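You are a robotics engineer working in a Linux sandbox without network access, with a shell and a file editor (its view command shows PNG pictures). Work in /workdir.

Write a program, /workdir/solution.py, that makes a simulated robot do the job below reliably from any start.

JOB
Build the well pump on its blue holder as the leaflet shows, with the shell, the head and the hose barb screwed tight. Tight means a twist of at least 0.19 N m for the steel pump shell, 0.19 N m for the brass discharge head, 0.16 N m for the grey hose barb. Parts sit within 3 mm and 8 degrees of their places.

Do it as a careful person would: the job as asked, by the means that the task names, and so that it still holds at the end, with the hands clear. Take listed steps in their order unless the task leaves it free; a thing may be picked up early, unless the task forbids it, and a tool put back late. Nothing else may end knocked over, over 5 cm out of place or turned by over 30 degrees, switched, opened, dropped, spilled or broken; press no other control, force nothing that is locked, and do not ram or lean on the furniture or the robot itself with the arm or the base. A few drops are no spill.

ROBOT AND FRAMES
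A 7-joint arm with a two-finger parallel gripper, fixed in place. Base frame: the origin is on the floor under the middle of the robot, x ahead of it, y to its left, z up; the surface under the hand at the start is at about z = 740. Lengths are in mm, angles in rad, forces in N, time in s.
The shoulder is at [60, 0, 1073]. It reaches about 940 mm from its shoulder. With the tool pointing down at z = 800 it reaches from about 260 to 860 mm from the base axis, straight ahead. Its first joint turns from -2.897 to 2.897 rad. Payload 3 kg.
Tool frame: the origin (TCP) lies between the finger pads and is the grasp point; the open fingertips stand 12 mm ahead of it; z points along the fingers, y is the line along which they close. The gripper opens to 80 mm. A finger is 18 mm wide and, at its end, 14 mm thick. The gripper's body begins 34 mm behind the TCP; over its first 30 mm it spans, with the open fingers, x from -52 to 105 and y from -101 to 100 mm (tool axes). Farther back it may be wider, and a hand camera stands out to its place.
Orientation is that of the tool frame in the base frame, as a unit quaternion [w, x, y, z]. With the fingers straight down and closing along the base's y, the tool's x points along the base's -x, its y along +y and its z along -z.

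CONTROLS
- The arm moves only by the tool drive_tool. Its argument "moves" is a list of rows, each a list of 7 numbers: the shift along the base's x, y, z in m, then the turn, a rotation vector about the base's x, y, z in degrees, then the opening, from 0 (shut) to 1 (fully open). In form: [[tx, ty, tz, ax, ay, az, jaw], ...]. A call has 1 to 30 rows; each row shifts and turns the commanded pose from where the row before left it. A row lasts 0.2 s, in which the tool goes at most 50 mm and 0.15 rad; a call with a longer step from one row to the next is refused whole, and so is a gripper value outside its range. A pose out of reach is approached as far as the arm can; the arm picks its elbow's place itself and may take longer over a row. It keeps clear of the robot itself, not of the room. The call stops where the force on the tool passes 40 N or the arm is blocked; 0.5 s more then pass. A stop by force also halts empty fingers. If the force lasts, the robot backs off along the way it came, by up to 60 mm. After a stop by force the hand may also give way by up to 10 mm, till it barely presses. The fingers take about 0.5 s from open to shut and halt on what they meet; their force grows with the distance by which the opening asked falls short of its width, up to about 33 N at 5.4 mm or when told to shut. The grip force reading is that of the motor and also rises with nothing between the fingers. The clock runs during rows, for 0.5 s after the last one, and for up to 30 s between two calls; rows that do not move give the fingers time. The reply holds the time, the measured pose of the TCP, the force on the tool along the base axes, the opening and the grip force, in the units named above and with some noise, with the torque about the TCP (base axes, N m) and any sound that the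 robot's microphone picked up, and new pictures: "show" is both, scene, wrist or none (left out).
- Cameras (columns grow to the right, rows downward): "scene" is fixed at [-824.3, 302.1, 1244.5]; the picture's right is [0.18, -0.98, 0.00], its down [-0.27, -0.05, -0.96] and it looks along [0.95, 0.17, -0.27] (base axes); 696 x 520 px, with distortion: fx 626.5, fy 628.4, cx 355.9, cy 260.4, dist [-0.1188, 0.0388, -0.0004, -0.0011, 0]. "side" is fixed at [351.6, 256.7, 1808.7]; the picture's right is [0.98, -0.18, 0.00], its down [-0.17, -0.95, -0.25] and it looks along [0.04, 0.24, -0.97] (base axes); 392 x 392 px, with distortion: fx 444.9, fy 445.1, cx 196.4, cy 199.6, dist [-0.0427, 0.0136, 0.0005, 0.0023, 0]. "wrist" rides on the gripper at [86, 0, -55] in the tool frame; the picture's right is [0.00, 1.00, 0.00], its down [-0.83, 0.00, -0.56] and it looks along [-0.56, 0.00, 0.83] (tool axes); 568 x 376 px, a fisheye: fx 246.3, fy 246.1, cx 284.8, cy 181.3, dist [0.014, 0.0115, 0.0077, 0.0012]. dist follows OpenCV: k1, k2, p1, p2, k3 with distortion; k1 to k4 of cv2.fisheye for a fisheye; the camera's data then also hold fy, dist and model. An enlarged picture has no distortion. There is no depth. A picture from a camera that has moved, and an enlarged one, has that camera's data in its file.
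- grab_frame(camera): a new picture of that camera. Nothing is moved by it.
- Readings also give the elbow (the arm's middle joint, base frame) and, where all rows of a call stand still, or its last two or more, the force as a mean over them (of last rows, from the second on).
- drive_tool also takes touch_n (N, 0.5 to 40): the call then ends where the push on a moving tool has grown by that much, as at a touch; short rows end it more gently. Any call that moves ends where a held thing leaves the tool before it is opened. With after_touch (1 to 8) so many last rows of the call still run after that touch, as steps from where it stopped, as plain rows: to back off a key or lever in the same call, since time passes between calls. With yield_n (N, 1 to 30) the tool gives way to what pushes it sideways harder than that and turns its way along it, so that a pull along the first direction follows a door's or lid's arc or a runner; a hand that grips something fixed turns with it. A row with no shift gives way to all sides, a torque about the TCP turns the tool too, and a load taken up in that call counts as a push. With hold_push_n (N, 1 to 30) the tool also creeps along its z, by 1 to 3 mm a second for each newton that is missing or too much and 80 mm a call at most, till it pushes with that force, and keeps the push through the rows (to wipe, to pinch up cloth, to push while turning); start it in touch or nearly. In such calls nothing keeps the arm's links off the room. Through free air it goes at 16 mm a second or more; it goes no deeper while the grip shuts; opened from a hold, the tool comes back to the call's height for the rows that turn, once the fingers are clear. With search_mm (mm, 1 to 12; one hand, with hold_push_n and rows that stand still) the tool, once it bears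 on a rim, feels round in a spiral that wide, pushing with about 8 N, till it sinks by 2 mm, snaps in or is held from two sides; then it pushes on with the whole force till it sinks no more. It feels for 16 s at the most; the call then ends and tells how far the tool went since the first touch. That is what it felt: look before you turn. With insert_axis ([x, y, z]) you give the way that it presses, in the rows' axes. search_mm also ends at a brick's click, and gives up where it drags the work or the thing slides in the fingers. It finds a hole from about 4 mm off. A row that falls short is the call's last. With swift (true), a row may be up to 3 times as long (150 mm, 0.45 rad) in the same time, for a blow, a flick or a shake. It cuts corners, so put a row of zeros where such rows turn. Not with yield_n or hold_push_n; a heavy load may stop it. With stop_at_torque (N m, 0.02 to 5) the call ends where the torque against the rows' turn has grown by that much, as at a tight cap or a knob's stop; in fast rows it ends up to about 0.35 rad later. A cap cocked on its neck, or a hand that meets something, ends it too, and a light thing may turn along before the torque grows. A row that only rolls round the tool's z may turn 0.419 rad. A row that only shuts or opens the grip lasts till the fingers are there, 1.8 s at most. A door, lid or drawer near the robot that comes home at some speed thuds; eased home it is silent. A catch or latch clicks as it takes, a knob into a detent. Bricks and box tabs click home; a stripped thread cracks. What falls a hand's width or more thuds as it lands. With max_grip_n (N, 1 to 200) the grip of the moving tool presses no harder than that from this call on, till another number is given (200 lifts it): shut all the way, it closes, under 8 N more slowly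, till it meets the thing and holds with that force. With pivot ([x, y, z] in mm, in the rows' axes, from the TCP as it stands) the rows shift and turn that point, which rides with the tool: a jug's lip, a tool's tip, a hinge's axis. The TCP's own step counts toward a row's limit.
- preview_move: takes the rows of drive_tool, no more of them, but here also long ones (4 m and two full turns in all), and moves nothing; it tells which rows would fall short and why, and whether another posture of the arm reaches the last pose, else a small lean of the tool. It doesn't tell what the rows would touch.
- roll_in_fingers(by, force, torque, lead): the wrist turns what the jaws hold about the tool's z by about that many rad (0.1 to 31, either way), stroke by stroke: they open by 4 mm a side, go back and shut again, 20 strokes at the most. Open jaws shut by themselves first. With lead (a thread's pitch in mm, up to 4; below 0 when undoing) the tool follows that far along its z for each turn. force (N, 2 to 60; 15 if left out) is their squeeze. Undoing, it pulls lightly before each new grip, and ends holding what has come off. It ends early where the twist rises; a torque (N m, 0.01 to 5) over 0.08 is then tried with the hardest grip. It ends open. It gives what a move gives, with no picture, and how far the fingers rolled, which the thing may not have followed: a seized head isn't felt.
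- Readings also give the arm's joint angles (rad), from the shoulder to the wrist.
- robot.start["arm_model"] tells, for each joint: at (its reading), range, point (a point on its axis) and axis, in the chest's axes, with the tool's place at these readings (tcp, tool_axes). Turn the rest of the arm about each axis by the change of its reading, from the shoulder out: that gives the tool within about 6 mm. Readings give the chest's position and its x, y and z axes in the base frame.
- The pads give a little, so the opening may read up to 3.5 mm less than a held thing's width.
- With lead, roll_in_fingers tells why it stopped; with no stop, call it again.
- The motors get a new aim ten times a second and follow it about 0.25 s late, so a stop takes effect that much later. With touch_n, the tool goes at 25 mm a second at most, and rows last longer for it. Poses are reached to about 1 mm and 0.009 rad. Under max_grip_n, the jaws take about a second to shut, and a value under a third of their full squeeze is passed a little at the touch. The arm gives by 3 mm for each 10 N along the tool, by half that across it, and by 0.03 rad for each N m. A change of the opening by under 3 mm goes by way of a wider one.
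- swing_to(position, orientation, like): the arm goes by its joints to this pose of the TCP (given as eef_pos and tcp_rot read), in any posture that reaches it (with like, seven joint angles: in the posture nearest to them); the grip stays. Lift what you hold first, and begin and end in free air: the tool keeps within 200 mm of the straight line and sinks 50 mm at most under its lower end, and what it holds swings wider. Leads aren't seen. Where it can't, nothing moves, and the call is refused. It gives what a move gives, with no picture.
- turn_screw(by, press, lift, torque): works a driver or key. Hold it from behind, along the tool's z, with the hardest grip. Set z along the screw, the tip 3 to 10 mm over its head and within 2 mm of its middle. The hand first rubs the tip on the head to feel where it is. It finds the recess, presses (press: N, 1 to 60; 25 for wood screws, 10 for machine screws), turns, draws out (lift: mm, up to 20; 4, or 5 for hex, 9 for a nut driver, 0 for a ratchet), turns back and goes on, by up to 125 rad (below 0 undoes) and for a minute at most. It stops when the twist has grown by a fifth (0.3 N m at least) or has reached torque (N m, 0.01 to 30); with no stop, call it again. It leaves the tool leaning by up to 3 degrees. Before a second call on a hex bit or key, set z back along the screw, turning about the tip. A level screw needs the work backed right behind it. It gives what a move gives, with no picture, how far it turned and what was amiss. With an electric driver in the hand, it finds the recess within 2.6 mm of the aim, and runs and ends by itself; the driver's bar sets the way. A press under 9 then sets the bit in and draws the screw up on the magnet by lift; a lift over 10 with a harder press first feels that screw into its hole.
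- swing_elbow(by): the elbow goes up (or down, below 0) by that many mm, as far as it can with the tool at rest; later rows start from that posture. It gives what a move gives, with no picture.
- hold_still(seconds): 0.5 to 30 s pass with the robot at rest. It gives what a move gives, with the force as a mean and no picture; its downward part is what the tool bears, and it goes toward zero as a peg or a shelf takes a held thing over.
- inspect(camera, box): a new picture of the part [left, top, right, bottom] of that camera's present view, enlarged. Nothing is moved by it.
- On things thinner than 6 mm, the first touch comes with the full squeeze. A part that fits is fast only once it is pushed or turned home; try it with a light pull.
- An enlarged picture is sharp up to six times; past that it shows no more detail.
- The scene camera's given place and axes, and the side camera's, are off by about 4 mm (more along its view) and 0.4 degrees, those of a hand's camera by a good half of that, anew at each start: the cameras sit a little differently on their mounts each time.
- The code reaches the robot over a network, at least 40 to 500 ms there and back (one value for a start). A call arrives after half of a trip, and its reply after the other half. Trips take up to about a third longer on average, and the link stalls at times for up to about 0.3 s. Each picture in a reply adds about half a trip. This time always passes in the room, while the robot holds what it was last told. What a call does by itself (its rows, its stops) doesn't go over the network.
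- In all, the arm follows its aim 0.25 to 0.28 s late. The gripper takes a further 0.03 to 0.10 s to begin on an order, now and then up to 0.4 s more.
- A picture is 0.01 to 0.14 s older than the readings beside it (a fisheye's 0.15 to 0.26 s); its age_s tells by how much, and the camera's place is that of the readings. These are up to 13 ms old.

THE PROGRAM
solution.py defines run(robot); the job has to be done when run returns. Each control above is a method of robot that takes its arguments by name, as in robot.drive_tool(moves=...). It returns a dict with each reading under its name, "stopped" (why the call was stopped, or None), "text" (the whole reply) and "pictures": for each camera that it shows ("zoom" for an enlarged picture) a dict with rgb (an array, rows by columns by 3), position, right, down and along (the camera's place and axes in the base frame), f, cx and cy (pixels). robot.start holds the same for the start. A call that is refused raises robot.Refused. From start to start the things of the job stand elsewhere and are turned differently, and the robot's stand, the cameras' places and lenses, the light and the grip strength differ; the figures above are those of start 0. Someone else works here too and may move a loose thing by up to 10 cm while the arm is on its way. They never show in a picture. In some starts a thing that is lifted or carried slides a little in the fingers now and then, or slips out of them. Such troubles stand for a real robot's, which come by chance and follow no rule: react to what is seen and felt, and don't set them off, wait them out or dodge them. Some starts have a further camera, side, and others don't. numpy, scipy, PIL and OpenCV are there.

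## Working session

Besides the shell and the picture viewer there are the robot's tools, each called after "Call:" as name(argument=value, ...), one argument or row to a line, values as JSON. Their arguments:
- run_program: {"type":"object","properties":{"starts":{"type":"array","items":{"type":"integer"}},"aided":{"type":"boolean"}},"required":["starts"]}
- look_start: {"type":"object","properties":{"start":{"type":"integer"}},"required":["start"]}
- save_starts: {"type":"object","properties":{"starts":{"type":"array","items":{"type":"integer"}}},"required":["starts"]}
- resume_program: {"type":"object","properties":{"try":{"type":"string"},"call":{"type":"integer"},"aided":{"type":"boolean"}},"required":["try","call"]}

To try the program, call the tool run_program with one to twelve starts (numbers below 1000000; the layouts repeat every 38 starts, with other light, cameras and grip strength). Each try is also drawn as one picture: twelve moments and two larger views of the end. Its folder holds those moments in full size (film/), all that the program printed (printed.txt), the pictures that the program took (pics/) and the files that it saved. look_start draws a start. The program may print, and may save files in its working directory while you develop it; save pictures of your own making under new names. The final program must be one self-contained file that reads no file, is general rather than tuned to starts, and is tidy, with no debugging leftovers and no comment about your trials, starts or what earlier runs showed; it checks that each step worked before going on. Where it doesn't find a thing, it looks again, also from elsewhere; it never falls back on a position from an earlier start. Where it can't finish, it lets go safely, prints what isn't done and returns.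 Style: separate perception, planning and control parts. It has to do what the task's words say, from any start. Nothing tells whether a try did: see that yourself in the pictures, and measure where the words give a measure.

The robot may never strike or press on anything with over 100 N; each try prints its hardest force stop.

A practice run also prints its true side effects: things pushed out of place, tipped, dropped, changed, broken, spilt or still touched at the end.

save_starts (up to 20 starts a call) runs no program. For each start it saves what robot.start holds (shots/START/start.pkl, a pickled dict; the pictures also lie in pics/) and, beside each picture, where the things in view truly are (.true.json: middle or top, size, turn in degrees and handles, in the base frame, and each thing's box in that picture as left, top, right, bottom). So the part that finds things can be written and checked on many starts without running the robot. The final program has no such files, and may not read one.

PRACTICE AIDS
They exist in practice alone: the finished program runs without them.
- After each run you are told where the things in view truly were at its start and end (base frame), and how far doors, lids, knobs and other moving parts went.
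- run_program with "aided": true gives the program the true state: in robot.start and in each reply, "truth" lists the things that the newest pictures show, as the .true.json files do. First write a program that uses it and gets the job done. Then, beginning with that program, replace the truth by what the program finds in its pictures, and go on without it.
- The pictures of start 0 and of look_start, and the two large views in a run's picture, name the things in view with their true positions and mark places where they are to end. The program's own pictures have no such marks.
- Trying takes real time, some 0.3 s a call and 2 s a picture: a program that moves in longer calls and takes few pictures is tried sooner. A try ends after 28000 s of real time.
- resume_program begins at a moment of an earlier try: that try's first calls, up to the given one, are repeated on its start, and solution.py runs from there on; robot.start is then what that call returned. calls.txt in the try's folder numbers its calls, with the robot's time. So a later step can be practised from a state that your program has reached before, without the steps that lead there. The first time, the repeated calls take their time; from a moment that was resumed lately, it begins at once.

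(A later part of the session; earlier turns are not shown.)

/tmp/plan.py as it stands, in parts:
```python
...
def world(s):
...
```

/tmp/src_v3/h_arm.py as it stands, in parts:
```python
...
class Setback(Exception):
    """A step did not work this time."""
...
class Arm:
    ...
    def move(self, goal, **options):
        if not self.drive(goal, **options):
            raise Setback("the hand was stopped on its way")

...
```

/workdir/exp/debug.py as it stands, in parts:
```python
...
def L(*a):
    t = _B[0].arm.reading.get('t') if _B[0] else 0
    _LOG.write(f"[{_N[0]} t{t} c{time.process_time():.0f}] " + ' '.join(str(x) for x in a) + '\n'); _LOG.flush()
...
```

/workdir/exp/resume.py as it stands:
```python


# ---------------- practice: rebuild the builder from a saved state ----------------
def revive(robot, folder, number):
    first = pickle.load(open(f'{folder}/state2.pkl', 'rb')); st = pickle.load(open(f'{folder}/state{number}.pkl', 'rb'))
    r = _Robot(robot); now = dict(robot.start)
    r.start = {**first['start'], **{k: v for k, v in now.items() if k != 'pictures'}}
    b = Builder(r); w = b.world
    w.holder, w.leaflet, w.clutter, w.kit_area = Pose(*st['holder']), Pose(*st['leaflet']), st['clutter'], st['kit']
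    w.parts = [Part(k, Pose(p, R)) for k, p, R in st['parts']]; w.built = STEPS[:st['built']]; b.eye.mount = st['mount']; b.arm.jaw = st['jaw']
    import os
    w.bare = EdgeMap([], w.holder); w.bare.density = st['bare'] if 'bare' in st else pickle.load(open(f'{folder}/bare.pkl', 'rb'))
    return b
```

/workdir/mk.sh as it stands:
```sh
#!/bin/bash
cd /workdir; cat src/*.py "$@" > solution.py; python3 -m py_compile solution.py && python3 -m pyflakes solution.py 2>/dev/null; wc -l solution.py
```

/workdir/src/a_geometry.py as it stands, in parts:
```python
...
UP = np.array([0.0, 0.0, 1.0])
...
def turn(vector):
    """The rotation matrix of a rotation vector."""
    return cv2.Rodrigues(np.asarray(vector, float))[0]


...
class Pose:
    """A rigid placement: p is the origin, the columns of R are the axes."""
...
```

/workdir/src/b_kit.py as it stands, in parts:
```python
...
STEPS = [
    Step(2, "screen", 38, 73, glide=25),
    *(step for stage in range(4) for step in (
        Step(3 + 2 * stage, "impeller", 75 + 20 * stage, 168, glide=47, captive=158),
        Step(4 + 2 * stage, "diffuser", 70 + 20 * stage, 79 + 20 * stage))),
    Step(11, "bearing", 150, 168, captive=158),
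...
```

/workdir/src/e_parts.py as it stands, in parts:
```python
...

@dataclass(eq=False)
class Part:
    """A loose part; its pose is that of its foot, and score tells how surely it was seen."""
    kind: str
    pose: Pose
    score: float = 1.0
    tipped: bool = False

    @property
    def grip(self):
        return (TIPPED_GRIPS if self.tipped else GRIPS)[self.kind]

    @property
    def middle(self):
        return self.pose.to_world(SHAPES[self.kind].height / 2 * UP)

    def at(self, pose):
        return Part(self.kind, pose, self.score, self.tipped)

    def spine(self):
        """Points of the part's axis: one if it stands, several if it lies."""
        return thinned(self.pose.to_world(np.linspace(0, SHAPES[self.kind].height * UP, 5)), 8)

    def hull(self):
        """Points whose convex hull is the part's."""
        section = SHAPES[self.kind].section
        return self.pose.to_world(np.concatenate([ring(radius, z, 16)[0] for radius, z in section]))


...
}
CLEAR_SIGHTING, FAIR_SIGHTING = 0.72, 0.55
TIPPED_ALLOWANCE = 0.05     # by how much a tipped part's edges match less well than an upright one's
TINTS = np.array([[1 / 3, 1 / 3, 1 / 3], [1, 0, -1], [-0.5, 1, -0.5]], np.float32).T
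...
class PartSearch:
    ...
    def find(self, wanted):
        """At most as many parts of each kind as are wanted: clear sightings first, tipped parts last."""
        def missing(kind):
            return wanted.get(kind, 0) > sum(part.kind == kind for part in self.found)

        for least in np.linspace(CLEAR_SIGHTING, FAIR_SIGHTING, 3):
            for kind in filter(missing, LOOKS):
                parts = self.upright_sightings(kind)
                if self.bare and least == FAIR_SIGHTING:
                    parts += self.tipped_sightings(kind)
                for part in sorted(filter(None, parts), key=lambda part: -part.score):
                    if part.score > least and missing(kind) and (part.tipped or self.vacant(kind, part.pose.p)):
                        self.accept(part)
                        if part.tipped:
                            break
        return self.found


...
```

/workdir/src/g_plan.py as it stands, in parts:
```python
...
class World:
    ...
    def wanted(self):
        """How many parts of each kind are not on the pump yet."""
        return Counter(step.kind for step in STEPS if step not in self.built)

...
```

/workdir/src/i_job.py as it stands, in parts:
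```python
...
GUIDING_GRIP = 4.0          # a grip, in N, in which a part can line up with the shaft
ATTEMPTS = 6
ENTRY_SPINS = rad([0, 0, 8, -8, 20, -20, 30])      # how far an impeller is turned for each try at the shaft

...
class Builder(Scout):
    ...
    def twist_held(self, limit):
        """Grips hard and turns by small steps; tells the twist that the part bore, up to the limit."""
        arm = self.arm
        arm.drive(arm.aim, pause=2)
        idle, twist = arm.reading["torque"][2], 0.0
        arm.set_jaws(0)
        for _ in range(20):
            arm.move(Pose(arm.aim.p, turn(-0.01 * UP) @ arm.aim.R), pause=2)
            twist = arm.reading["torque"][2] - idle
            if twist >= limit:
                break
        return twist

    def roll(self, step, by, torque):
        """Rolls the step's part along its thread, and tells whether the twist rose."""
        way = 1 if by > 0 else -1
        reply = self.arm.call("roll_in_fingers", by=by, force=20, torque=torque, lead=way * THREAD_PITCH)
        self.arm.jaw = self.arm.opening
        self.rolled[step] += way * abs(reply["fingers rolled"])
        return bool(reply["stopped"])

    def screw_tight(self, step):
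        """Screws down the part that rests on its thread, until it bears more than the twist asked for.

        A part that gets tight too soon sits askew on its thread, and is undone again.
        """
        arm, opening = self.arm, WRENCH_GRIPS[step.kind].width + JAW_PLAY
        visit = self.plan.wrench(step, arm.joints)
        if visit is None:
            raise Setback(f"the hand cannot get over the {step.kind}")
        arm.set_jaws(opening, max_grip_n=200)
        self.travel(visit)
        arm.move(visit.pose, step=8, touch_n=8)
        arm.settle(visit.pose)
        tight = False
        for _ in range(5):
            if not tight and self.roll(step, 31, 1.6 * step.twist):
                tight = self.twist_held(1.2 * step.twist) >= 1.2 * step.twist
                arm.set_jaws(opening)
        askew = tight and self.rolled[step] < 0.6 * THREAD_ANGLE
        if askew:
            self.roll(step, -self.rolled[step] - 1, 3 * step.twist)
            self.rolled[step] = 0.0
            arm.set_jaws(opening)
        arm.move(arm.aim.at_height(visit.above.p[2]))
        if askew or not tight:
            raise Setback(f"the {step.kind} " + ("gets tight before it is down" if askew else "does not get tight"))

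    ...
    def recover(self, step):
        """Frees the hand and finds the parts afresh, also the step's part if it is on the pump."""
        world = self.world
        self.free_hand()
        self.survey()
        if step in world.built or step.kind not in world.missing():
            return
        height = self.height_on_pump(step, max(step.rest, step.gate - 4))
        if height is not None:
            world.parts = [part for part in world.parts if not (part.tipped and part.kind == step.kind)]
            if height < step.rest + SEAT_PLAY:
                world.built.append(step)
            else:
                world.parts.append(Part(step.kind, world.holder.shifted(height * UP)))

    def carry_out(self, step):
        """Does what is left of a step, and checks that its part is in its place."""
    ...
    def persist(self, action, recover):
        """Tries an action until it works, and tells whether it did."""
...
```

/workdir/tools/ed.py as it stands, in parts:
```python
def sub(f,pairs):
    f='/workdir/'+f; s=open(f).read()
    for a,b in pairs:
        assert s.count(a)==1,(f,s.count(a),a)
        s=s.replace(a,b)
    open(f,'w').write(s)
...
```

```bash
cd /workdir && python3 tools/chk.py 038
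```

```text
# 038_start72 [447 t881.7 c81] END 4 holder [567.84 192.91 740.43
   81 s3 inhand 0.65 105 [ 0.42  0.15 -0.  ] [0.01 0.04 9.15]
   442 s15 twist 0.52 z [ -0.3   0.1 212.5]
   touches s4:89 s12:156 s15:233 3
# 038_start73 [474 t926.8 c112] END  holder [214.97 638.05 739.25
   54 s2 inhand 0.75 168 [ 0.6  -0.04 -1.97] [ 0.    1.67 -0.  ]
   144 s5 inhand 0.83 106 [-0.73  0.01 -0.  ] [  0.03   0.02 -17.46]
   185 s7 SETBACK take the fingers closed to 0.0 mm on the impeller
   211 s7 survey 9 min 0.71
   271 s9 inhand 0.68 101 [ 0.98 -0.12  0.  ] [ 0.59  5.88 15.65]
   279 s9 drive_tool STOP it sank and bears again, or is held from two sides; the commanded pose is now the measured one [216.0, 635.8, 896.6] F [0.4,
   457 s15 drive_tool STOP it sank and bears again, or is held from two sides; the commanded pose is now the measured one [214.7, 636.9, 971.5] F [-0.3
   touches s7:135 s9:185 s9:155 s10:148 s11:172 s12:154 s13:198 s15:236 8
# 038_start74 [488 t894.1 c89] END 4 holder [265.18 687.94 740.23
   200 s7 drive_tool STOP it sank and bears again, or is held from two sides; the commanded pose is now the measured one [265.4, 687.8, 876.5] F [0.1,
   385 s13 inhand 0.76 213 [0.55 0.4  1.83] [ 0.    0.03 -0.  ]
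   touches s3:167 s4:90 s6:109 s7:184 s9:161 s10:150 s11:172 s12:156 s13:201 s15:234 10
# 038_start75 [406 t839.2 c87] END 4 holder [265.11 487.83 740.31
   touches s4:89 s6:109 s8:129 s10:150 s12:155 s13:200 6
# 038_start76 [485 t914.0 c109] END  holder [364.88 587.91 740.95
   46 s2 close 0.03 [ 2.21 -2.51]
   46 s2 SETBACK take the screen does not show where it was
   72 s2 survey 14 min 0.72
   212 s7 inhand 0.87 97 [-2.01  0.29 -0.05] [-0.11  2.01 -8.23]
   439 s14 drive_tool STOP it sank and bears again, or is held from two sides; the commanded pose is now the measured one [364.6, 587.8, 957.2] F [-0.5
   touches s4:90 s8:130 s12:156 s13:201 s14:226 s15:234 6
# 038_start80 [523 t984.6 c105] END  holder [214.89 638.03 739.71
   95 s3 drive_tool STOP it sank and bears again, or is held from two sides; the commanded pose is now the measured one [214.7, 636.8, 919.2] F [0.1,
   330 s12 drive_tool STOP the held thing left the tool; the commanded pose is now the measured one [406.1, 625.4, 958.1] F [0.4, -0.5, 0.1]
   330 s12 SETBACK take the hand was stopped on its way
   357 s12 survey 4 min 0.74
   518 s15 twist 0.51 z [  0.    0.3 212.5]
   touches s3:183 s3:175 s4:89 s5:177 s6:109 s12:155 s15:232 7
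```

```bash
cd /workdir && for s in 72 80; do tail -6 runs/038_start$s/log.txt | cut -c1-250; done; grep -h " twist " runs/0[23]*/log.txt | awk '{print $5}' | sort -n | uniq -c | tr '\n' ';'; tail -12 runs/038_start72/calls.txt
```

```text
[424 t769.9 c81]   released 199.4 rest 199.5
[425 t769.9 c81]   axis 0.84 173 [ -0.4   0.1 199.1] 0.1
[437 t782.2 c81]     roll_in_fingers STOP None [567.8, 192.7, 953.0] F [0.5, 0.5, 0.7] T [-0.01, 0.0, 0.01] op 60.1 {'fingers rolled': 17.628, 'strokes': 7}
[438 t847.1 c81]     roll_in_fingers STOP the twist at the wrist rose to the torque asked for [567.8, 193.2, 952.9] F [0.0, 0.2, 0.5] T [0.0, 0.04, 0.0] op 59.8 {'fingers rolled': 1.117, 'strokes': 3}
[442 t876.6 c81]   twist 0.52 z [ -0.3   0.1 212.5]
[447 t881.7 c81] END 496 MB
[500 t872.6 c104]   released 199.4 rest 199.5
[501 t872.6 c105]   axis 0.76 164 [  0.1  -0.4 200.3] 0.2
[513 t886.0 c105]     roll_in_fingers STOP None [214.9, 638.2, 951.9] F [0.9, 0.9, 0.1] T [0.01, 0.0, -0.01] op 60.0 {'fingers rolled': 16.406, 'strokes': 6}
[514 t949.0 c105]     roll_in_fingers STOP the twist at the wrist rose to the torque asked for [215.0, 638.3, 952.2] F [-0.4, 0.1, 0.6] T [-0.01, -0.01, 0.04] op 59.9 {'fingers rolled': 2.321, 'strokes': 3}
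[518 t979.4 c105]   twist 0.51 z [  0.    0.3 212.5]
[523 t984.6 c105] END 496 MB
    116 STOP;      5 0.2;      6 0.21;      5 0.22;      9 0.23;      6 0.24;     15 0.25;     11 0.26;     12 0.27;     14 0.28;      9 0.29;      7 0.3;      6 0.31;      2 0.32;      3 0.33;      3 0.34;      1 0.37;      1 0.51;      1 0.52;436 782.2 s drive_tool
437 847.1 s roll_in_fingers
438 871.3 s roll_in_fingers
439 872.5 s drive_tool
440 874.2 s drive_tool
441 875.4 s drive_tool
442 876.6 s drive_tool
443 877.9 s drive_tool
444 878.9 s drive_tool
445 879.9 s drive_tool
446 880.7 s drive_tool
447 881.7 s drive_tool
```

```bash
cd /workdir && python3 - <<'E'
import sys; sys.path.insert(0,'tools')
from ed import sub
sub('src/i_job.py',[
('''        for _ in range(20):
            arm.move(Pose(arm.aim.p, turn(-0.01 * UP) @ arm.aim.R), pause=2)''','''        for _ in range(40):
            arm.move(Pose(arm.aim.p, turn(-0.004 * UP) @ arm.aim.R), pause=2)'''),
('''self.roll(step, 31, 1.6 * step.twist):
                tight = self.twist_held(1.2 * step.twist) >= 1.2 * step.twist
''','''self.roll(step, 31, ROLL_MARGIN * step.twist):
                tight = self.twist_held(PROOF_MARGIN * step.twist) >= PROOF_MARGIN * step.twist
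'''),
('''ATTEMPTS = 6
''','''ROLL_MARGIN = 1.6           # how many times the twist that counts as tight a part is screwed down with
PROOF_MARGIN = 1.3          # and how many times that twist it then has to bear
ATTEMPTS = 6
'''),
])
sub('src/h_arm.py',[
('''            raise Setback("the hand was stopped on its way")''','''            raise Setback((self.reading["stopped"] or "the hand fell short of its aim").split(";")[0])'''),
])
E
./mk.sh exp/debug.py; grep -h "STOP" runs/03*/log.txt | sed 's/.*STOP //; s/ \[.*//; s/row [0-9]*/row N/' | sort | uniq -c | sort -rn | cut -c1-220
```

```text
2166 solution.py
    157 stopped in row N: the force on the tool changed by as much as was asked; the commanded pose now lies on the row's line, as far along as the tool got
     72 the twist at the wrist rose to the torque asked for
     50 None
     14 stopped in row N: it sank and bears again, or is held from two sides; the commanded pose is now the measured one
      5 stopped in row N: the held thing left the tool; the commanded pose is now the measured one
```

Call:
run_program(
  starts=[81,82,85,86,88,97],
)

```text
start 81: the program ran to its end; ended at 937 s after 495 calls; force stops 0; side effects: none; picture: runs/039_start81/film.png
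truly, at the start (base frame, mm): intake screen middle [844.0, 97.0, 751.0], turned -26.0 degrees; cream impeller middle [306.0, 182.0, 750.0], turned 136.0 degrees; black diffuser middle [506.0, -15.0, 752.0], turned 108.0 degrees; cream impeller middle [635.0, 248.0, 750.0], turned -98.0 degrees; black diffuser middle [602.0, 348.0, 752.0], turned -113.0 degrees; cream impeller middle [429.0, 164.0, 750.0], turned 107.0 degrees; black diffuser middle [486.0, 215.0, 752.0], turned 24.0 degrees; cream impeller middle [524.0, 446.0, 750.0], turned 8.0 degrees; black diffuser middle [452.0, 329.0, 752.0], turned 67.0 degrees; green top bearing middle [736.0, -108.0, 750.0], turned 68.0 degrees; orange check poppet middle [724.0, 31.0, 752.0], turned -117.0 degrees; steel pump shell middle [629.0, -48.0, 794.0], turned -173.0 degrees; brass discharge head middle [483.0, 101.0, 762.0], turned -141.0 degrees; grey hose barb middle [523.0, 285.0, 762.0], turned 134.0 degrees; yellow gasket carton middle [283.0, 424.0, 749.0], turned 39.0 degrees; green lubricant tin middle [349.0, 490.0, 749.0], turned -37.0 degrees
truly, at the end (base frame, mm): intake screen middle [603.0, 158.0, 789.0], turned 11.0 degrees; cream impeller middle [603.0, 158.0, 885.0], turned 136.0 degrees; black diffuser middle [603.0, 158.0, 822.0], turned 120.0 degrees; cream impeller middle [603.0, 158.0, 845.0], turned -104.0 degrees; black diffuser middle [603.0, 158.0, 862.0], turned -142.0 degrees; cream impeller middle [603.0, 157.0, 865.0], turned 77.0 degrees; black diffuser middle [603.0, 158.0, 882.0], turned 10.0 degrees; cream impeller middle [603.0, 158.0, 825.0], turned 15.0 degrees; black diffuser middle [603.0, 158.0, 842.0], turned 53.0 degrees; green top bearing middle [603.0, 158.0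, 900.0], turned 103.0 degrees; orange check poppet middle [603.0, 158.0, 947.0], turned -132.0 degrees; steel pump shell middle [603.0, 158.0, 855.0], turned -157.0 degrees; brass discharge head middle [603.0, 158.0, 923.0], turned -137.0 degrees; grey hose barb middle [603.0, 158.0, 958.0], turned 126.0 degrees; well pump leaflet middle [906.0, 294.0, 873.0], turned -46.0 degrees
The pump is built and screwed tight.

start 82: the program ran to its end; ended at 992 s after 506 calls; force stops 0; side effects: none; picture: runs/039_start82/film.png
truly, at the start (base frame, mm): intake screen middle [632.0, 279.0, 751.0], turned -61.0 degrees; cream impeller middle [311.0, 288.0, 750.0], turned -68.0 degrees; black diffuser middle [416.0, 327.0, 752.0], turned 11.0 degrees; cream impeller middle [525.0, 262.0, 750.0], turned 80.0 degrees; black diffuser middle [258.0, 386.0, 752.0], turned 101.0 degrees; cream impeller middle [350.0, 478.0, 750.0], turned -116.0 degrees; black diffuser middle [512.0, 584.0, 752.0], turned 57.0 degrees; cream impeller middle [571.0, 492.0, 750.0], turned -62.0 degrees; black diffuser middle [714.0, 378.0, 752.0], turned -114.0 degrees; green top bearing middle [574.0, 131.0, 750.0], turned -88.0 degrees; orange check poppet middle [694.0, 241.0, 752.0], turned -163.0 degrees; steel pump shell middle [449.0, 236.0, 794.0], turned -148.0 degrees; brass discharge head middle [794.0, 301.0, 762.0], turned -128.0 degrees; grey hose barb middle [462.0, 455.0, 762.0], turned 110.0 degrees
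truly, at the end (base frame, mm): intake screen middle [532.0, 370.0, 789.0], turned -35.0 degrees; cream impeller middle [533.0, 370.0, 865.0], turned -106.0 degrees; black diffuser middle [532.0, 370.0, 842.0], turned 10.0 degrees; cream impeller middle [532.0, 370.0, 885.0], turned 72.0 degrees; black diffuser middle [532.0, 370.0, 822.0], turned 55.0 degrees; cream impeller middle [532.0, 370.0, 825.0], turned -105.0 degrees; black diffuser middle [533.0, 370.0, 862.0], turned 27.0 degrees; cream impeller middle [532.0, 370.0, 845.0], turned -45.0 degrees; black diffuser middle [533.0, 369.0, 882.0], turned -114.0 degrees; green top bearing middle [532.0, 370.0, 900.0], turned -65.0 degrees; orange check poppet middle [532.0, 370.0, 947.0], turned -164.0 degrees; steel pump shell middle [532.0, 370.0, 855.0], turned -130.0 degrees; brass discharge head middle [532.0, 370.0, 923.0], turned -114.0 degrees; grey hose barb middle [532.0, 370.0, 958.0], turned 94.0 degrees; well pump leaflet middle [775.0, 600.0, 873.0], turned -48.0 degrees
The pump is built and screwed tight.

start 85: the program ran to its end; ended at 1324 s after 608 calls; force stops 0; side effects: none; picture: runs/039_start85/film.png
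truly, at the start (base frame, mm): intake screen middle [379.0, 379.0, 751.0], turned -157.0 degrees; cream impeller middle [386.0, 298.0, 750.0], turned 16.0 degrees; black diffuser middle [208.0, 490.0, 752.0], turned -69.0 degrees; cream impeller middle [413.0, 654.0, 750.0], turned 157.0 degrees; black diffuser middle [205.0, 393.0, 752.0], turned 55.0 degrees; cream impeller middle [502.0, 392.0, 750.0], turned -114.0 degrees; black diffuser middle [88.0, 611.0, 752.0], turned -119.0 degrees; cream impeller middle [292.0, 381.0, 750.0], turned -147.0 degrees; black diffuser middle [234.0, 673.0, 752.0], turned -57.0 degrees; green top bearing middle [507.0, 323.0, 750.0], turned -166.0 degrees; orange check poppet middle [398.0, 579.0, 752.0], turned 48.0 degrees; steel pump shell middle [669.0, 651.0, 794.0], turned 4.0 degrees; brass discharge head middle [672.0, 459.0, 762.0], turned -48.0 degrees; grey hose barb middle [510.0, 508.0, 762.0], turned -121.0 degrees
truly, at the end (base frame, mm): intake screen middle [365.0, 488.0, 789.0], turned -157.0 degrees; cream impeller middle [365.0, 488.0, 825.0], turned 60.0 degrees; black diffuser middle [365.0, 489.0, 862.0], turned -70.0 degrees; cream impeller middle [365.0, 488.0, 884.0], turned -176.0 degrees; black diffuser middle [365.0, 489.0, 842.0], turned 24.0 degrees; cream impeller middle [365.0, 488.0, 865.0], turned -119.0 degrees; black diffuser middle [365.0, 489.0, 822.0], turned -149.0 degrees; cream impeller middle [365.0, 488.0, 845.0], turned -119.0 degrees; black diffuser middle [365.0, 488.0, 882.0], turned -73.0 degrees; green top bearing middle [365.0, 488.0, 900.0], turned -152.0 degrees; orange check poppet middle [365.0, 488.0, 947.0], turned 33.0 degrees; steel pump shell middle [365.0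, 488.0, 855.0], turned -12.0 degrees; brass discharge head middle [365.0, 488.0, 923.0], turned -38.0 degrees; grey hose barb middle [365.0, 488.0, 957.0], turned -90.0 degrees; well pump leaflet middle [406.0, 831.0, 873.0], turned 0.0 degrees
Setback: the impeller does not show where it was.
Setback: stopped in row 2: the held thing left the tool.
Setback: the impeller does not show where it was.
The pump is built and screwed tight.

start 86: the program ran to its end; ended at 1072 s after 574 calls; force stops 0; side effects: none; picture: runs/039_start86/film.png
truly, at the start (base frame, mm): intake screen middle [564.0, 541.0, 751.0], turned -106.0 degrees; cream impeller middle [142.0, 591.0, 750.0], turned 176.0 degrees; black diffuser middle [62.0, 346.0, 752.0], turned 171.0 degrees; cream impeller middle [475.0, 516.0, 750.0], turned 20.0 degrees; black diffuser middle [134.0, 318.0, 752.0], turned 179.0 degrees; cream impeller middle [72.0, 427.0, 750.0], turned -60.0 degrees; black diffuser middle [75.0, 527.0, 752.0], turned 45.0 degrees; cream impeller middle [203.0, 561.0, 750.0], turned 72.0 degrees; black diffuser middle [217.0, 442.0, 752.0], turned -87.0 degrees; green top bearing middle [434.0, 443.0, 750.0], turned -3.0 degrees; orange check poppet middle [411.0, 627.0, 752.0], turned 16.0 degrees; steel pump shell middle [595.0, 672.0, 794.0], turned 157.0 degrees; brass discharge head middle [347.0, 356.0, 762.0], turned -176.0 degrees; grey hose barb middle [323.0, 652.0, 762.0], turned -142.0 degrees
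truly, at the end (base frame, mm): intake screen middle [315.0, 538.0, 789.0], turned -89.0 degrees; cream impeller middle [315.0, 538.0, 825.0], turned 176.0 degrees; black diffuser middle [315.0, 538.0, 862.0], turned -160.0 degrees; cream impeller middle [315.0, 538.0, 845.0], turned 0.0 degrees; black diffuser middle [316.0, 538.0, 882.0], turned 164.0 degrees; cream impeller middle [315.0, 538.0, 885.0], turned -53.0 degrees; black diffuser middle [315.0, 538.0, 842.0], turned 30.0 degrees; cream impeller middle [315.0, 538.0, 865.0], turned 57.0 degrees; black diffuser middle [315.0, 538.0, 822.0], turned -87.0 degrees; green top bearing middle [315.0, 538.0, 900.0], turned 11.0 degrees; orange check poppet middle [315.0, 538.0, 947.0], turned 28.0 degrees; steel pump shell middle [315.0, 538.0, 855.0], turned 162.0 degrees; brass discharge head middle [315.0, 538.0, 923.0], turned -157.0 degrees; grey hose barb middle [315.0, 538.0, 958.0], turned -148.0 degrees; well pump leaflet middle [294.0, 814.0, 873.0], turned 6.0 degrees
Setback: stopped in row 3: the held thing left the tool.
Setback: stopped in row 3: the held thing left the tool.
Setback: the impeller does not show where it was.
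The pump is built and screwed tight.

start 88: the program ran to its end; ended at 1003 s after 487 calls; force stops 0; side effects: none; picture: runs/039_start88/film.png
truly, at the start (base frame, mm): intake screen middle [458.0, 56.0, 751.0], turned 178.0 degrees; cream impeller middle [227.0, 236.0, 750.0], turned -40.0 degrees; black diffuser middle [291.0, 264.0, 752.0], turned -41.0 degrees; cream impeller middle [180.0, 330.0, 750.0], turned -55.0 degrees; black diffuser middle [330.0, 348.0, 752.0], turned -158.0 degrees; cream impeller middle [391.0, 309.0, 750.0], turned -73.0 degrees; black diffuser middle [488.0, 491.0, 752.0], turned 14.0 degrees; cream impeller middle [590.0, 393.0, 750.0], turned 17.0 degrees; black diffuser middle [437.0, 404.0, 752.0], turned 2.0 degrees; green top bearing middle [322.0, 139.0, 750.0], turned 45.0 degrees; orange check poppet middle [574.0, 210.0, 752.0], turned -148.0 degrees; steel pump shell middle [650.0, 75.0, 794.0], turned 67.0 degrees; brass discharge head middle [361.0, 209.0, 762.0], turned 74.0 degrees; grey hose barb middle [724.0, 218.0, 762.0], turned -24.0 degrees
truly, at the end (base frame, mm): intake screen middle [497.0, 264.0, 789.0], turned 168.0 degrees; cream impeller middle [497.0, 264.0, 884.0], turned -45.0 degrees; black diffuser middle [497.0, 264.0, 882.0], turned -57.0 degrees; cream impeller middle [497.0, 264.0, 865.0], turned -108.0 degrees; black diffuser middle [497.0, 264.0, 822.0], turned -172.0 degrees; cream impeller middle [497.0, 264.0, 825.0], turned -45.0 degrees; black diffuser middle [497.0, 264.0, 862.0], turned -16.0 degrees; cream impeller middle [497.0, 264.0, 845.0], turned 11.0 degrees; black diffuser middle [497.0, 264.0, 842.0], turned -13.0 degrees;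 green top bearing middle [497.0, 264.0, 900.0], turned 52.0 degrees; orange check poppet middle [497.0, 264.0, 947.0], turned -133.0 degrees; steel pump shell middle [497.0, 264.0, 855.0], turned 97.0 degrees; brass discharge head middle [497.0, 264.0, 923.0], turned 67.0 degrees; grey hose barb middle [497.0, 264.0, 957.0], turned -8.0 degrees; well pump leaflet middle [676.0, 541.0, 873.0], turned -49.0 degrees
The pump is built and screwed tight.

start 97: the program ran to its end; ended at 1084 s after 477 calls; force stops 0; side effects: none; picture: runs/039_start97/film.png
truly, at the start (base frame, mm): intake screen middle [480.0, 443.0, 751.0], turned -159.0 degrees; cream impeller middle [189.0, 536.0, 750.0], turned -118.0 degrees; black diffuser middle [359.0, 422.0, 752.0], turned 62.0 degrees; cream impeller middle [337.0, 746.0, 750.0], turned 128.0 degrees; black diffuser middle [272.0, 567.0, 752.0], turned 14.0 degrees; cream impeller middle [408.0, 744.0, 750.0], turned -9.0 degrees; black diffuser middle [272.0, 704.0, 752.0], turned -177.0 degrees; cream impeller middle [159.0, 672.0, 750.0], turned -179.0 degrees; black diffuser middle [160.0, 745.0, 752.0], turned 159.0 degrees; green top bearing middle [357.0, 511.0, 750.0], turned -55.0 degrees; orange check poppet middle [687.0, 573.0, 752.0], turned 74.0 degrees; steel pump shell middle [596.0, 574.0, 794.0], turned 100.0 degrees; brass discharge head middle [562.0, 723.0, 762.0], turned 128.0 degrees; grey hose barb middle [509.0, 626.0, 762.0], turned -156.0 degrees
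truly, at the end (base frame, mm): intake screen middle [365.0, 638.0, 789.0], turned -161.0 degrees; cream impeller middle [365.0, 638.0, 825.0], turned -120.0 degrees; black diffuser middle [365.0, 638.0, 822.0], turned 47.0 degrees; cream impeller middle [365.0, 638.0, 865.0], turned 119.0 degrees; black diffuser middle [365.0, 638.0, 842.0], turned 13.0 degrees; cream impeller middle [365.0, 638.0, 885.0], turned 0.0 degrees; black diffuser middle [365.0, 638.0, 862.0], turned 167.0 degrees; cream impeller middle [365.0, 638.0, 845.0], turned 180.0 degrees; black diffuser middle [365.0, 638.0, 882.0], turned 143.0 degrees; green top bearing middle [365.0, 638.0, 900.0], turned -52.0 degrees; orange check poppet middle [365.0, 638.0, 947.0], turned 104.0 degrees; steel pump shell middle [365.0, 638.0, 855.0], turned 120.0 degrees; brass discharge head middle [365.0, 638.0, 923.0], turned 179.0 degrees; grey hose barb middle [365.0, 638.0, 958.0], turned -147.0 degrees; well pump leaflet middle [413.0, 950.0, 873.0], turned -3.0 degrees
The pump is built and screwed tight.
```

```bash
cd /workdir && python3 tools/chk.py 039; grep -h " twist [0-9]" runs/039*/log.txt | awk '{print $5}' | tr '\n' ' '; echo; grep -h -B4 -A3 "SETBACK" runs/039_start85/log.txt runs/039_start86/log.txt | cut -c1-250
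```

```text
# 039_start81 [495 t937.3 c98] END 4 holder [603.26 157.57 740.85
   84 s3 inhand 0.8 104 [ 1.73 -0.44  0.27] [0.17 1.39 9.97]
   113 s4 inhand 0.8 168 [-3.42 -0.4   4.17] [-0.02 -1.64  0.02]
   145 s5 inhand 0.73 119 [ 1.41 -0.37  3.17] [-0.02  1.93 -8.08]
   213 s7 drive_tool STOP it sank and bears again, or is held from two sides; the commanded pose is now the measured one [603.2, 158.6, 920.2] F [-0.8
   touches s4:94 s7:182 s7:178 s8:130 s12:156 s13:200 s15:233 7
# 039_start82 [506 t992.3 c91] END 4 holder [532.32 369.82 740.58
   touches s4:88 s7:136 s10:149 s12:250 s12:156 s15:234 6
# 039_start85 [608 t1323.6 c249] END holder [365.08 487.97 740.7 
   82 s3 close 0.02 [3.45 3.86]
   82 s3 SETBACK take the impeller does not show where it was
   108 s3 survey 13 min 0.72
   189 s5 drive_tool STOP it sank and bears again, or is held from two sides; the commanded pose is now the measured one [365.6, 487.8, 919.3] F [-2.1
   191 s5 drive_tool STOP the held thing left the tool; the commanded pose is now the measured one [366.4, 488.4, 936.4] F [0.7, -0.6, 0.7]
   191 s5 SETBACK put_on stopped in row 2: the held thing left the tool
   218 s5 survey 11 min 0.55
   223 s5 close 0.06 [-0.78  1.23]
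   223 s5 SETBACK take the impeller does not show where it was
   281 s5 survey 10 min 0.82
   376 s9 inhand 0.77 100 [-1.2   0.13  0.78] [0.24 0.99 8.66]
   582 s15 drive_tool STOP it sank and bears again, or is held from two sides; the commanded pose is now the measured one [365.0, 488.3, 972.4] F [-1.7
   touches s4:90 s5:181 s8:130 s12:155 s15:238 5
# 039_start86 [574 t1072.4 c165] END holder [315.13 537.86 740.47
   51 s2 drive_tool STOP the held thing left the tool; the commanded pose is now the measured one [562.6, 540.6, 886.8] F [0.2, 0.6, -0.8]
   51 s2 SETBACK take stopped in row 3: the held thing left the tool
   78 s2 survey 14 min 0.65
   83 s2 close 0.4 [0.11 0.03]
   141 s4 drive_tool STOP the held thing left the tool; the commanded pose is now the measured one [216.6, 442.1, 889.0] F [-0.3, 0.4, 0.0]
   141 s4 SETBACK take stopped in row 3: the held thing left the tool
   168 s4 survey 12 min 0.68
   196 s5 close 0.1 [-4.9   1.27]
   196 s5 SETBACK take the impeller does not show where it was
   222 s5 survey 11 min 0.66
   504 s14 inhand 0.93 123 [-1.23  0.06  2.93] [-0.    0.2   0.01]
   touches s3:144 s4:89 s7:154 s8:130 s12:155 5
# 039_start88 [487 t1002.5 c97] END  holder [497.15 263.85 740.83
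   55 s2 inhand 0.68 164 [ 2.15 -0.35 -0.5 ] [-0.    0.08  0.  ]
   85 s3 inhand 0.75 100 [-2.22 -0.43  0.35] [ -0.22   2.08 -10.88]
   140 s5 drive_tool STOP it sank and bears again, or is held from two sides; the commanded pose is now the measured one [496.9, 263.8, 919.4] F [0.6,
   188 s7 inhand 0.76 100 [-0.51 -0.47 -0.14] [  3.08  -0.01 -11.65]
   461 s15 drive_tool STOP it sank and bears again, or is held from two sides; the commanded pose is now the measured one [497.0, 264.2, 972.6] F [-1.6
   touches s4:90 s5:184 s6:110 s8:130 s10:149 s11:176 s12:155 s13:200 s15:237 9
# 039_start97 [477 t1083.7 c94] END  holder [364.92 638.17 740.02
   54 s2 inhand 0.7 172 [ 1.03  0.41 -1.96] [ 0.    1.53 -0.01]
   202 s7 axis 0.46 92 [  0.1  -0.9 119.6] 2.2
   271 s10 inhand 0.64 178 [ 0.72  0.36 11.15] [-0.   -0.36 -0.  ]
   454 s15 drive_tool STOP it sank and bears again, or is held from two sides; the commanded pose is now the measured one [364.4, 637.5, 972.5] F [0.6,
   touches s12:156 s13:202 s15:236 3
0.35 0.31 0.22 0.3 0.25 0.27 0.28 0.26 0.22 0.26 0.28 0.21 0.3 0.28 0.23 0.29 0.26 0.34 
[75 t144.6 c45] == step 3 (impeller)
[75 t144.6 c46]  take impeller  [501. 392.] [137. -96.] lean 0 head 135 cost 0.8
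[80 t155.8 c48]   wide hea[671 459]0.68 bea[507 324]0.69 imp[386 298]0.69 imp[502 392]0.63
[82 t161.9 c49]   close 0.02 [3.45 3.86]
[82 t161.9 c49] SETBACK take the impeller does not show where it was
[108 t195.0 c69] survey 13 she[669 651]0.90 hea[671 459]0.92 bea[507 323]0.92 pop[399 579]0.93 dif[209 491]0.94 dif[206 393]0.94 dif[234 674]0.92 dif[ 88 613]0.89 imp[414 654]0.89 imp[292 381]0.82 imp[598 365]0.79 bar[511 508]0.77 imp[385 299]0.72
[108 t195.0 c69] == step 3 (impeller)
[108 t195.0 c70]  take impeller  [385. 299.] [  21. -189.] lean 0 head 135 cost 0.6
--
[181 t336.7 c80]   inhand 0.68 110 [ 0.71  0.21 -0.  ] [ 0.   -0.   -2.52]
[188 t344.3 c80]     drive_tool STOP stopped in row 5: the force on the tool changed by as much as was asked; the commanded pose now lies on the row's line, as far along as the tool got [366.7, 489.5, 921.3] F [-0.2, -0.2, 0.4] T [-0.02, -0.02, 0.04]
[189 t346.4 c80]     drive_tool STOP stopped in row 3: it sank and bears again, or is held from two sides; the commanded pose is now the measured one [365.6, 487.8, 919.3] F [-2.1, -0.1, 1.3] T [0.0, 0.04, 0.08] op 13.7 {}
[191 t352.8 c80]     drive_tool STOP stopped in row 2: the held thing left the tool; the commanded pose is now the measured one [366.4, 488.4, 936.4] F [0.7, -0.6, 0.7] T [-0.02, -0.03, 0.01] op 0.1 {}
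[191 t354.9 c80] SETBACK put_on stopped in row 2: the held thing left the tool
[218 t387.6 c104] survey 11 she[669 651]0.86 hea[671 459]0.92 bea[507 323]0.93 pop[399 578]0.93 dif[208 490]0.94 dif[206 392]0.94 dif[234 673]0.92 imp[413 653]0.92 imp[598 364]0.78 bar[510 507]0.78 imp[617 124]0.55
[218 t387.6 c104] == step 5 (impeller)
[218 t387.6 c106]  take impeller  [617. 124.] [ 252. -363.] lean 0 head 105 cost 0.5
[223 t425.3 c107]   close 0.06 [-0.78  1.23]
[223 t425.3 c107] SETBACK take the impeller does not show where it was
[281 t545.6 c220] survey 10 she[669 651]0.90 hea[671 459]0.92 bea[507 324]0.96 pop[398 579]0.97 dif[209 490]0.97 dif[235 674]0.96 dif[206 393]0.96 imp[414 654]0.91 imp[598 365]0.84 bar[510 508]0.82
[284 t582.2 c222]   axis 0.62 90 [-0.5  0.5 95.6] 1.4
[284 t582.2 c222] == step 5 (impeller)
--
[41 t43.7 c41] == step 2 (screen)
[41 t43.7 c42]  take screen  [563. 542.] [248.   4.] lean 43 head 75 cost 2.6
[46 t82.8 c42]   close 0.43 [ 0.25 -0.5 ]
[51 t88.8 c42]     drive_tool STOP stopped in row 3: the held thing left the tool; the commanded pose is now the measured one [562.6, 540.6, 886.8] F [0.2, 0.6, -0.8] T [-0.01, 0.01, -0.01] op 19.8 {}
[51 t90.7 c42] SETBACK take stopped in row 3: the held thing left the tool
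[78 t113.0 c66] survey 14 she[595 672]0.91 hea[348 356]0.83 bea[434 443]0.94 pop[412 628]0.93 dif[ 74 528]0.92 dif[ 62 345]0.90 dif[135 320]0.87 dif[217 442]0.84 imp[203 562]0.89 imp[143 591]0.86 imp[475 516]0.85 imp[ 72 427]0.77 scr[544 545]0.90 bar
[78 t113.0 c66] == step 2 (screen)
[78 t113.0 c67]  take screen  [544. 545.] [229.   7.] lean 43 head -15 cost 3.7
--
[128 t218.3 c79]  take diffuser  [217. 442.] [-98. -96.] lean 43 head 15 cost 2.5
[132 t224.8 c80]   wide dif[217 440]0.88 imp[203 561]0.83
[134 t230.0 c81]   close 0.77 [-0.31 -0.38]
[141 t237.5 c81]     drive_tool STOP stopped in row 3: the held thing left the tool; the commanded pose is now the measured one [216.6, 442.1, 889.0] F [-0.3, 0.4, 0.0] T [0.0, 0.01, -0.02] op 17.6 {}
[141 t239.4 c81] SETBACK take stopped in row 3: the held thing left the tool
[168 t258.9 c100] survey 12 she[595 672]0.89 hea[348 356]0.83 bea[434 444]0.86 pop[412 627]0.95 dif[133 318]0.93 dif[ 63 345]0.93 dif[ 75 527]0.92 dif[208 474]0.90 imp[204 562]0.91 imp[475 517]0.84 imp[ 72 428]0.75 bar[324 651]0.68
[168 t258.9 c100] == step 4 (diffuser)
[168 t258.9 c100]  take diffuser  [208. 474.] [-107.  -64.] lean 43 head 30 cost 2.6
--
[190 t311.0 c101] == step 5 (impeller)
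[190 t311.0 c102]  take impeller  [204. 562.] [-112.   24.] lean 0 head -60 cost 0.7
[194 t318.5 c103]   wide dif[ 74 525]0.83 imp[203 560]0.84 imp[ 74 427]0.69 bar[322 651]0.60
[196 t323.6 c104]   close 0.1 [-4.9   1.27]
[196 t323.6 c104] SETBACK take the impeller does not show where it was
[222 t348.8 c126] survey 11 she[595 672]0.92 hea[348 357]0.87 bea[434 444]0.95 pop[411 628]0.94 dif[ 74 528]0.93 dif[ 62 345]0.91 dif[133 318]0.87 imp[474 516]0.86 imp[143 616]0.85 imp[ 72 427]0.80 bar[323 652]0.66
[222 t348.8 c126] == step 5 (impeller)
[222 t348.8 c127]  take impeller  [474. 516.] [159. -21.] lean 0 head 60 cost 0.6
```

```bash
cd /workdir && python3 - <<'E'
import glob,re,collections
res=collections.defaultdict(list)
for d in sorted(glob.glob('/workdir/runs/0[23]*_start*')):
    try: ls=open(d+'/log.txt').read().split('\n')
    except FileNotFoundError: continue
    for l in ls:
        if '] survey' in l:
            for k,t,s in re.findall(r'([a-z]{3})(T\d+)?\[[^\]]*\](\d\.\d\d)',l):
                if not t: res[k].append((float(s),d[14:]))
for k,v in res.items():
    v.sort(); print(k,len(v),v[:5])
E
grep -n "missing()\|\.score" src/*.py | cut -c1-170
```

```text
she 105 [(0.65, '027_start16'), (0.82, '039_start85'), (0.84, '035_start40'), (0.85, '029_start9'), (0.85, '039_start82')]
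hea 115 [(0.59, '029_start12'), (0.59, '039_start88'), (0.77, '025_start31'), (0.79, '035_start56'), (0.8, '025_start31')]
bea 108 [(0.74, '021_start0'), (0.75, '022_start2'), (0.75, '029_start0'), (0.77, '025_start24'), (0.77, '031_start24')]
pop 124 [(0.82, '035_start60'), (0.82, '036_start65'), (0.83, '036_start65'), (0.84, '022_start2'), (0.84, '035_start60')]
dif 383 [(0.59, '034_start0'), (0.82, '038_start72'), (0.83, '025_start19'), (0.83, '029_start6'), (0.84, '024_start19')]
imp 354 [(0.55, '039_start85'), (0.58, '034_start0'), (0.64, '027_start11'), (0.67, '029_start9'), (0.67, '035_start60')]
scr 69 [(0.79, '029_start9'), (0.79, '035_start46'), (0.79, '038_start73'), (0.8, '022_start4'), (0.8, '024_start21')]
bar 118 [(0.58, '036_start65'), (0.59, '038_start72'), (0.6, '036_start65'), (0.62, '021_start0'), (0.62, '025_start3')]
src/e_parts.py:24:        return Part(self.kind, pose, self.score, self.tipped)
src/e_parts.py:127:                key=lambda part: part.score, default=None) for pictures in stations]
src/e_parts.py:128:    seen = sorted(filter(None, seen), key=lambda part: -part.score)[:2]
src/e_parts.py:131:    score = np.mean([part.score for part in seen]) - 0.05 * (len(seen) < 2)
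src/e_parts.py:178:                for part in sorted(filter(None, parts), key=lambda part: -part.score):
src/e_parts.py:179:                    if part.score > least and missing(kind) and (part.tipped or self.vacant(kind, part.pose.p)):
src/e_parts.py:306:    return Part(part.kind, over.pose, part.score, over.pose.tilt > 1) if over.match > seen.match + 0.15 else part
src/g_plan.py:44:        sure = [part for part in self.parts if not part.tipped or part.score > CLEAR_SIGHTING]
src/i_job.py:119:            if not world.missing() or not further:
src/i_job.py:149:        return any(seen.score > CLEAR_SIGHTING and gap(seen.pose.p, part.pose.p) < 150 and not known(seen)
src/i_job.py:386:        if step in world.built or step.kind not in world.missing():
```

View /workdir/runs/039_start85/film.png

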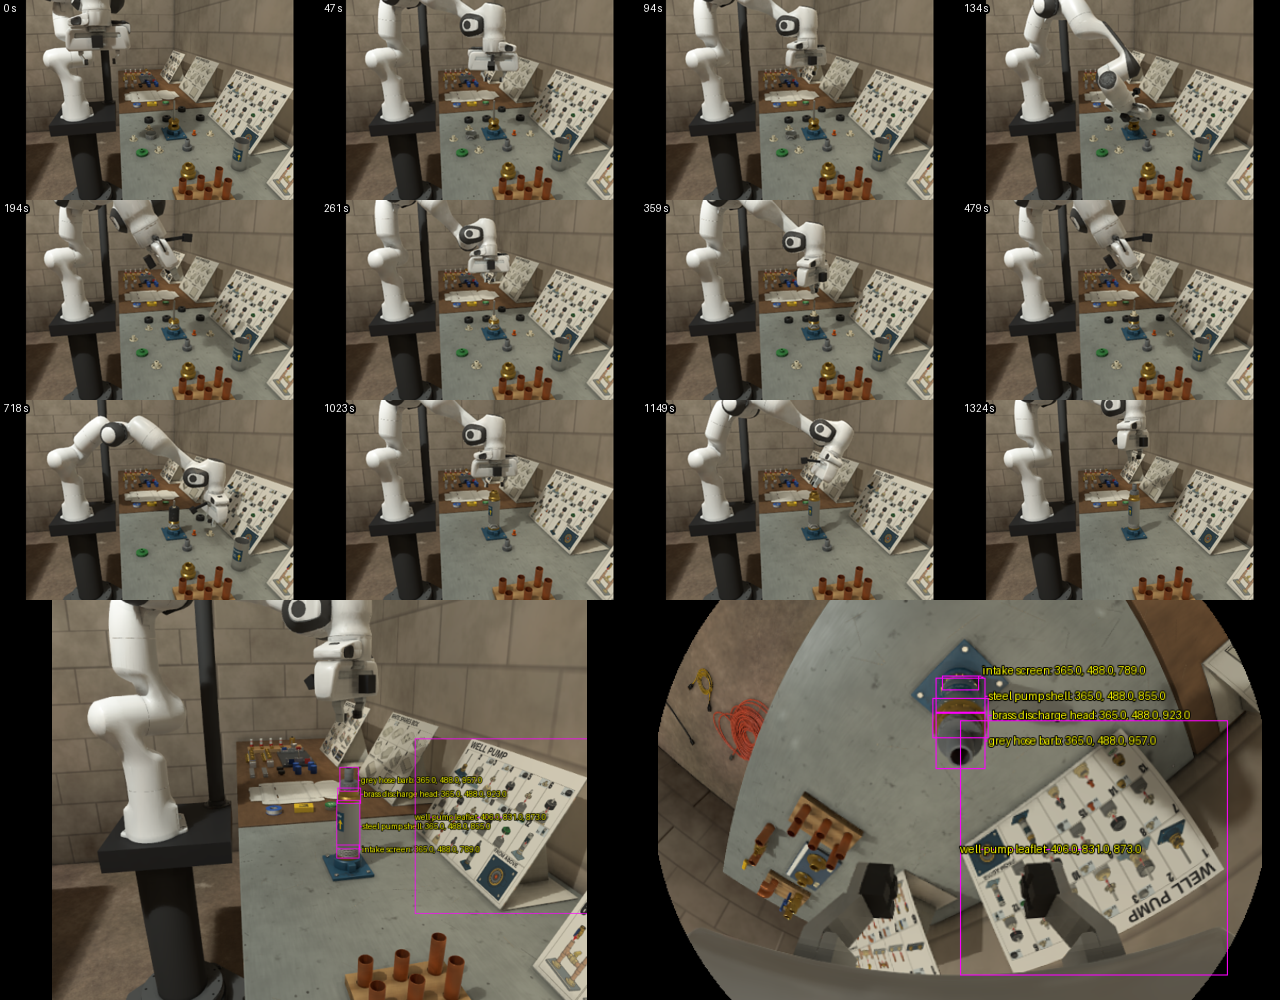

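```bash
cd /workdir && python3 - <<'E'
import sys; sys.path.insert(0,'tools')
from ed import sub
sub('src/e_parts.py',[
('''@dataclass(eq=False)
class Part:''','''CLEAR_SIGHTING, SURE_SIGHTING, FAIR_SIGHTING = 0.72, 0.635, 0.55      # scores; below the last, nothing is believed


@dataclass(eq=False)
class Part:'''),
('''CLEAR_SIGHTING, FAIR_SIGHTING = 0.72, 0.55
''',''),
('''    @property
    def middle(self):''','''    @property
    def sure(self):
        return self.score > (CLEAR_SIGHTING if self.tipped else SURE_SIGHTING)

    @property
    def middle(self):'''),
('''        for least in np.linspace(CLEAR_SIGHTING, FAIR_SIGHTING, 3):''','''        for least in (CLEAR_SIGHTING, SURE_SIGHTING, FAIR_SIGHTING):'''),
])
sub('src/g_plan.py',[
('''        sure = [part for part in self.parts if not part.tipped or part.score > CLEAR_SIGHTING]
        return self.wanted() - Counter(part.kind for part in sure)
''','''        return self.wanted() - Counter(part.kind for part in self.parts if part.sure)
''')])
sub('src/i_job.py',[
('''if not (part.tipped and part.kind == step.kind)]''','''if part.sure or part.kind != step.kind]''')])
sub('src/h_arm.py',[
('''            raise Setback((self.reading["stopped"] or "the hand fell short of its aim").split(";")[0])''',
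'''            raise Setback(f"the hand did not get to its aim ({self.reading['stopped'] or 'it fell short'})")''')])
E
sed -n 1,12p src/e_parts.py; ./mk.sh exp/debug.py; OMP_NUM_THREADS=1 timeout 300 python3 tools/mock.py -m 3 5 2>&1 | tail -3;  TOPPLE=shell OMP_NUM_THREADS=1 timeout 300 python3 tools/mock.py 1 2>&1 | tail -3; sed -n 186,193p runs/039_start85/calls.txt; grep -n "== step 5" runs/039_start85/log.txt
```

```text
# =============================================================================
# Perception: loose parts and other things on the bench
# =============================================================================

CLEAR_SIGHTING, SURE_SIGHTING, FAIR_SIGHTING = 0.72, 0.635, 0.55      # scores; below the last, nothing is believed


@dataclass(eq=False)
class Part:
    """A loose part; its pose is that of its foot, and score tells how surely it was seen."""
2171 solution.py
5 16s 290 OK sc43 di43 di43 di43 im15 
1 42s 347 OK DROP90r551 [Setback: the shell has left the fingers.] shT25 SET0/65/d-3 sc57 PARK sc43 di43 di43 di43 di15 po43 
186 343.2 s drive_tool
187 344.3 s drive_tool
188 346.4 s drive_tool
189 351.8 s drive_tool
190 352.8 s drive_tool
191 354.9 s drive_tool
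192 356.4 s drive_tool
193 357.8 s drive_tool
35:[165 t308.4 c76] == step 5 (impeller)
46:[218 t387.6 c104] == step 5 (impeller)
52:[284 t582.2 c222] == step 5 (impeller)
```

```bash
cd /workdir && cat > exp/rec.py <<'E'


def run(robot):
    b = revive(robot, '/workdir/runs/039_start85', 5); b.arm.jaw = 0
    b.recover(STEPS[3]); print('built', [str(s) for s in b.world.built], len(b.world.parts))
    print(b.persist(lambda: b.carry_out(STEPS[4]), lambda: b.recover(STEPS[4]))); L('END')
E
./mk.sh exp/debug.py exp/resume.py exp/rec.py
```

```text
2190 solution.py
```

Call:
resume_program(
  try="039_start85",
  call=191,
)

```text
start 85: the program ran to its end; ended at 546 s after 82 calls; force stops 0; side effects: none; picture: runs/040_start85/film.png
truly, at the start (base frame, mm): intake screen middle [379.0, 379.0, 751.0], turned -157.0 degrees; cream impeller middle [386.0, 298.0, 750.0], turned 16.0 degrees; black diffuser middle [208.0, 490.0, 752.0], turned -69.0 degrees; cream impeller middle [413.0, 654.0, 750.0], turned 157.0 degrees; black diffuser middle [205.0, 393.0, 752.0], turned 55.0 degrees; cream impeller middle [502.0, 392.0, 750.0], turned -114.0 degrees; black diffuser middle [88.0, 611.0, 752.0], turned -119.0 degrees; cream impeller middle [292.0, 381.0, 750.0], turned -147.0 degrees; black diffuser middle [234.0, 673.0, 752.0], turned -57.0 degrees; green top bearing middle [507.0, 323.0, 750.0], turned -166.0 degrees; orange check poppet middle [398.0, 579.0, 752.0], turned 48.0 degrees; steel pump shell middle [669.0, 651.0, 794.0], turned 4.0 degrees; brass discharge head middle [672.0, 459.0, 762.0], turned -48.0 degrees; grey hose barb middle [510.0, 508.0, 762.0], turned -121.0 degrees
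truly, at the end (base frame, mm): intake screen middle [365.0, 488.0, 789.0], turned -157.0 degrees; cream impeller middle [365.0, 488.0, 825.0], turned 60.0 degrees; black diffuser middle [208.0, 490.0, 752.0], turned -69.0 degrees; cream impeller middle [413.0, 654.0, 750.0], turned 157.0 degrees; black diffuser middle [365.0, 488.0, 842.0], turned 24.0 degrees; cream impeller middle [598.0, 365.0, 750.0], turned -124.0 degrees; black diffuser middle [365.0, 488.0, 822.0], turned -149.0 degrees; cream impeller middle [365.0, 488.0, 845.0], turned -119.0 degrees; black diffuser middle [234.0, 673.0, 752.0], turned -57.0 degrees; green top bearing middle [507.0, 323.0, 750.0], turned -166.0 degrees; orange check poppet middle [398.0, 579.0, 752.0], turned 48.0 degrees; steel pump shell middle [669.0, 651.0, 794.0], turned 4.0 degrees; brass discharge head middle [672.0, 459.0, 762.0], turned -48.0 degrees; grey hose barb middle [510.0, 508.0, 762.0], turned -121.0 degrees; well pump leaflet middle [406.0, 831.0, 873.0], turned 0.0 degrees; long copper riser middle [758.0, 524.0, 782.0], turned 0.0 degrees
built ['step 2 (screen)', 'step 3 (impeller)', 'step 4 (diffuser)', 'step 5 (impeller)'] 10
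True
```

```bash
cd /workdir && cut -c1-260 runs/040_start85/log.txt
```

```text
[57 t472.2 c105] survey 11 she[669 650]0.92 hea[671 459]0.92 bea[507 324]0.96 pop[398 579]0.97 dif[208 490]0.96 dif[235 674]0.96 dif[204 393]0.95 imp[413 654]0.91 imp[598 365]0.83 bar[511 508]0.79 impT129[896 691]0.58
[60 t508.8 c106]   axis 0.63 90 [-0.2  0.8 95.2] 1.4
[60 t508.8 c106] == step 6 (diffuser)
[60 t508.8 c106]  take diffuser  [204. 393.] [-160.  -95.] lean 43 head 150 cost 2.4
[65 t520.2 c106]   close 0.72 [1.09 0.32]
[70 t528.9 c106]   taken op 46.9 held [-12.91   0.08  13.26]
[73 t532.1 c107]   inhand 0.81 177 [-0.19  0.09 -0.18] [0. 0. 0.]
[81 t545.7 c107]   released 89.9 rest 90
[82 t545.7 c107]   axis 0.87 175 [-0.  -0.3 90.3] 1.8
[82 t545.7 c107] END
```

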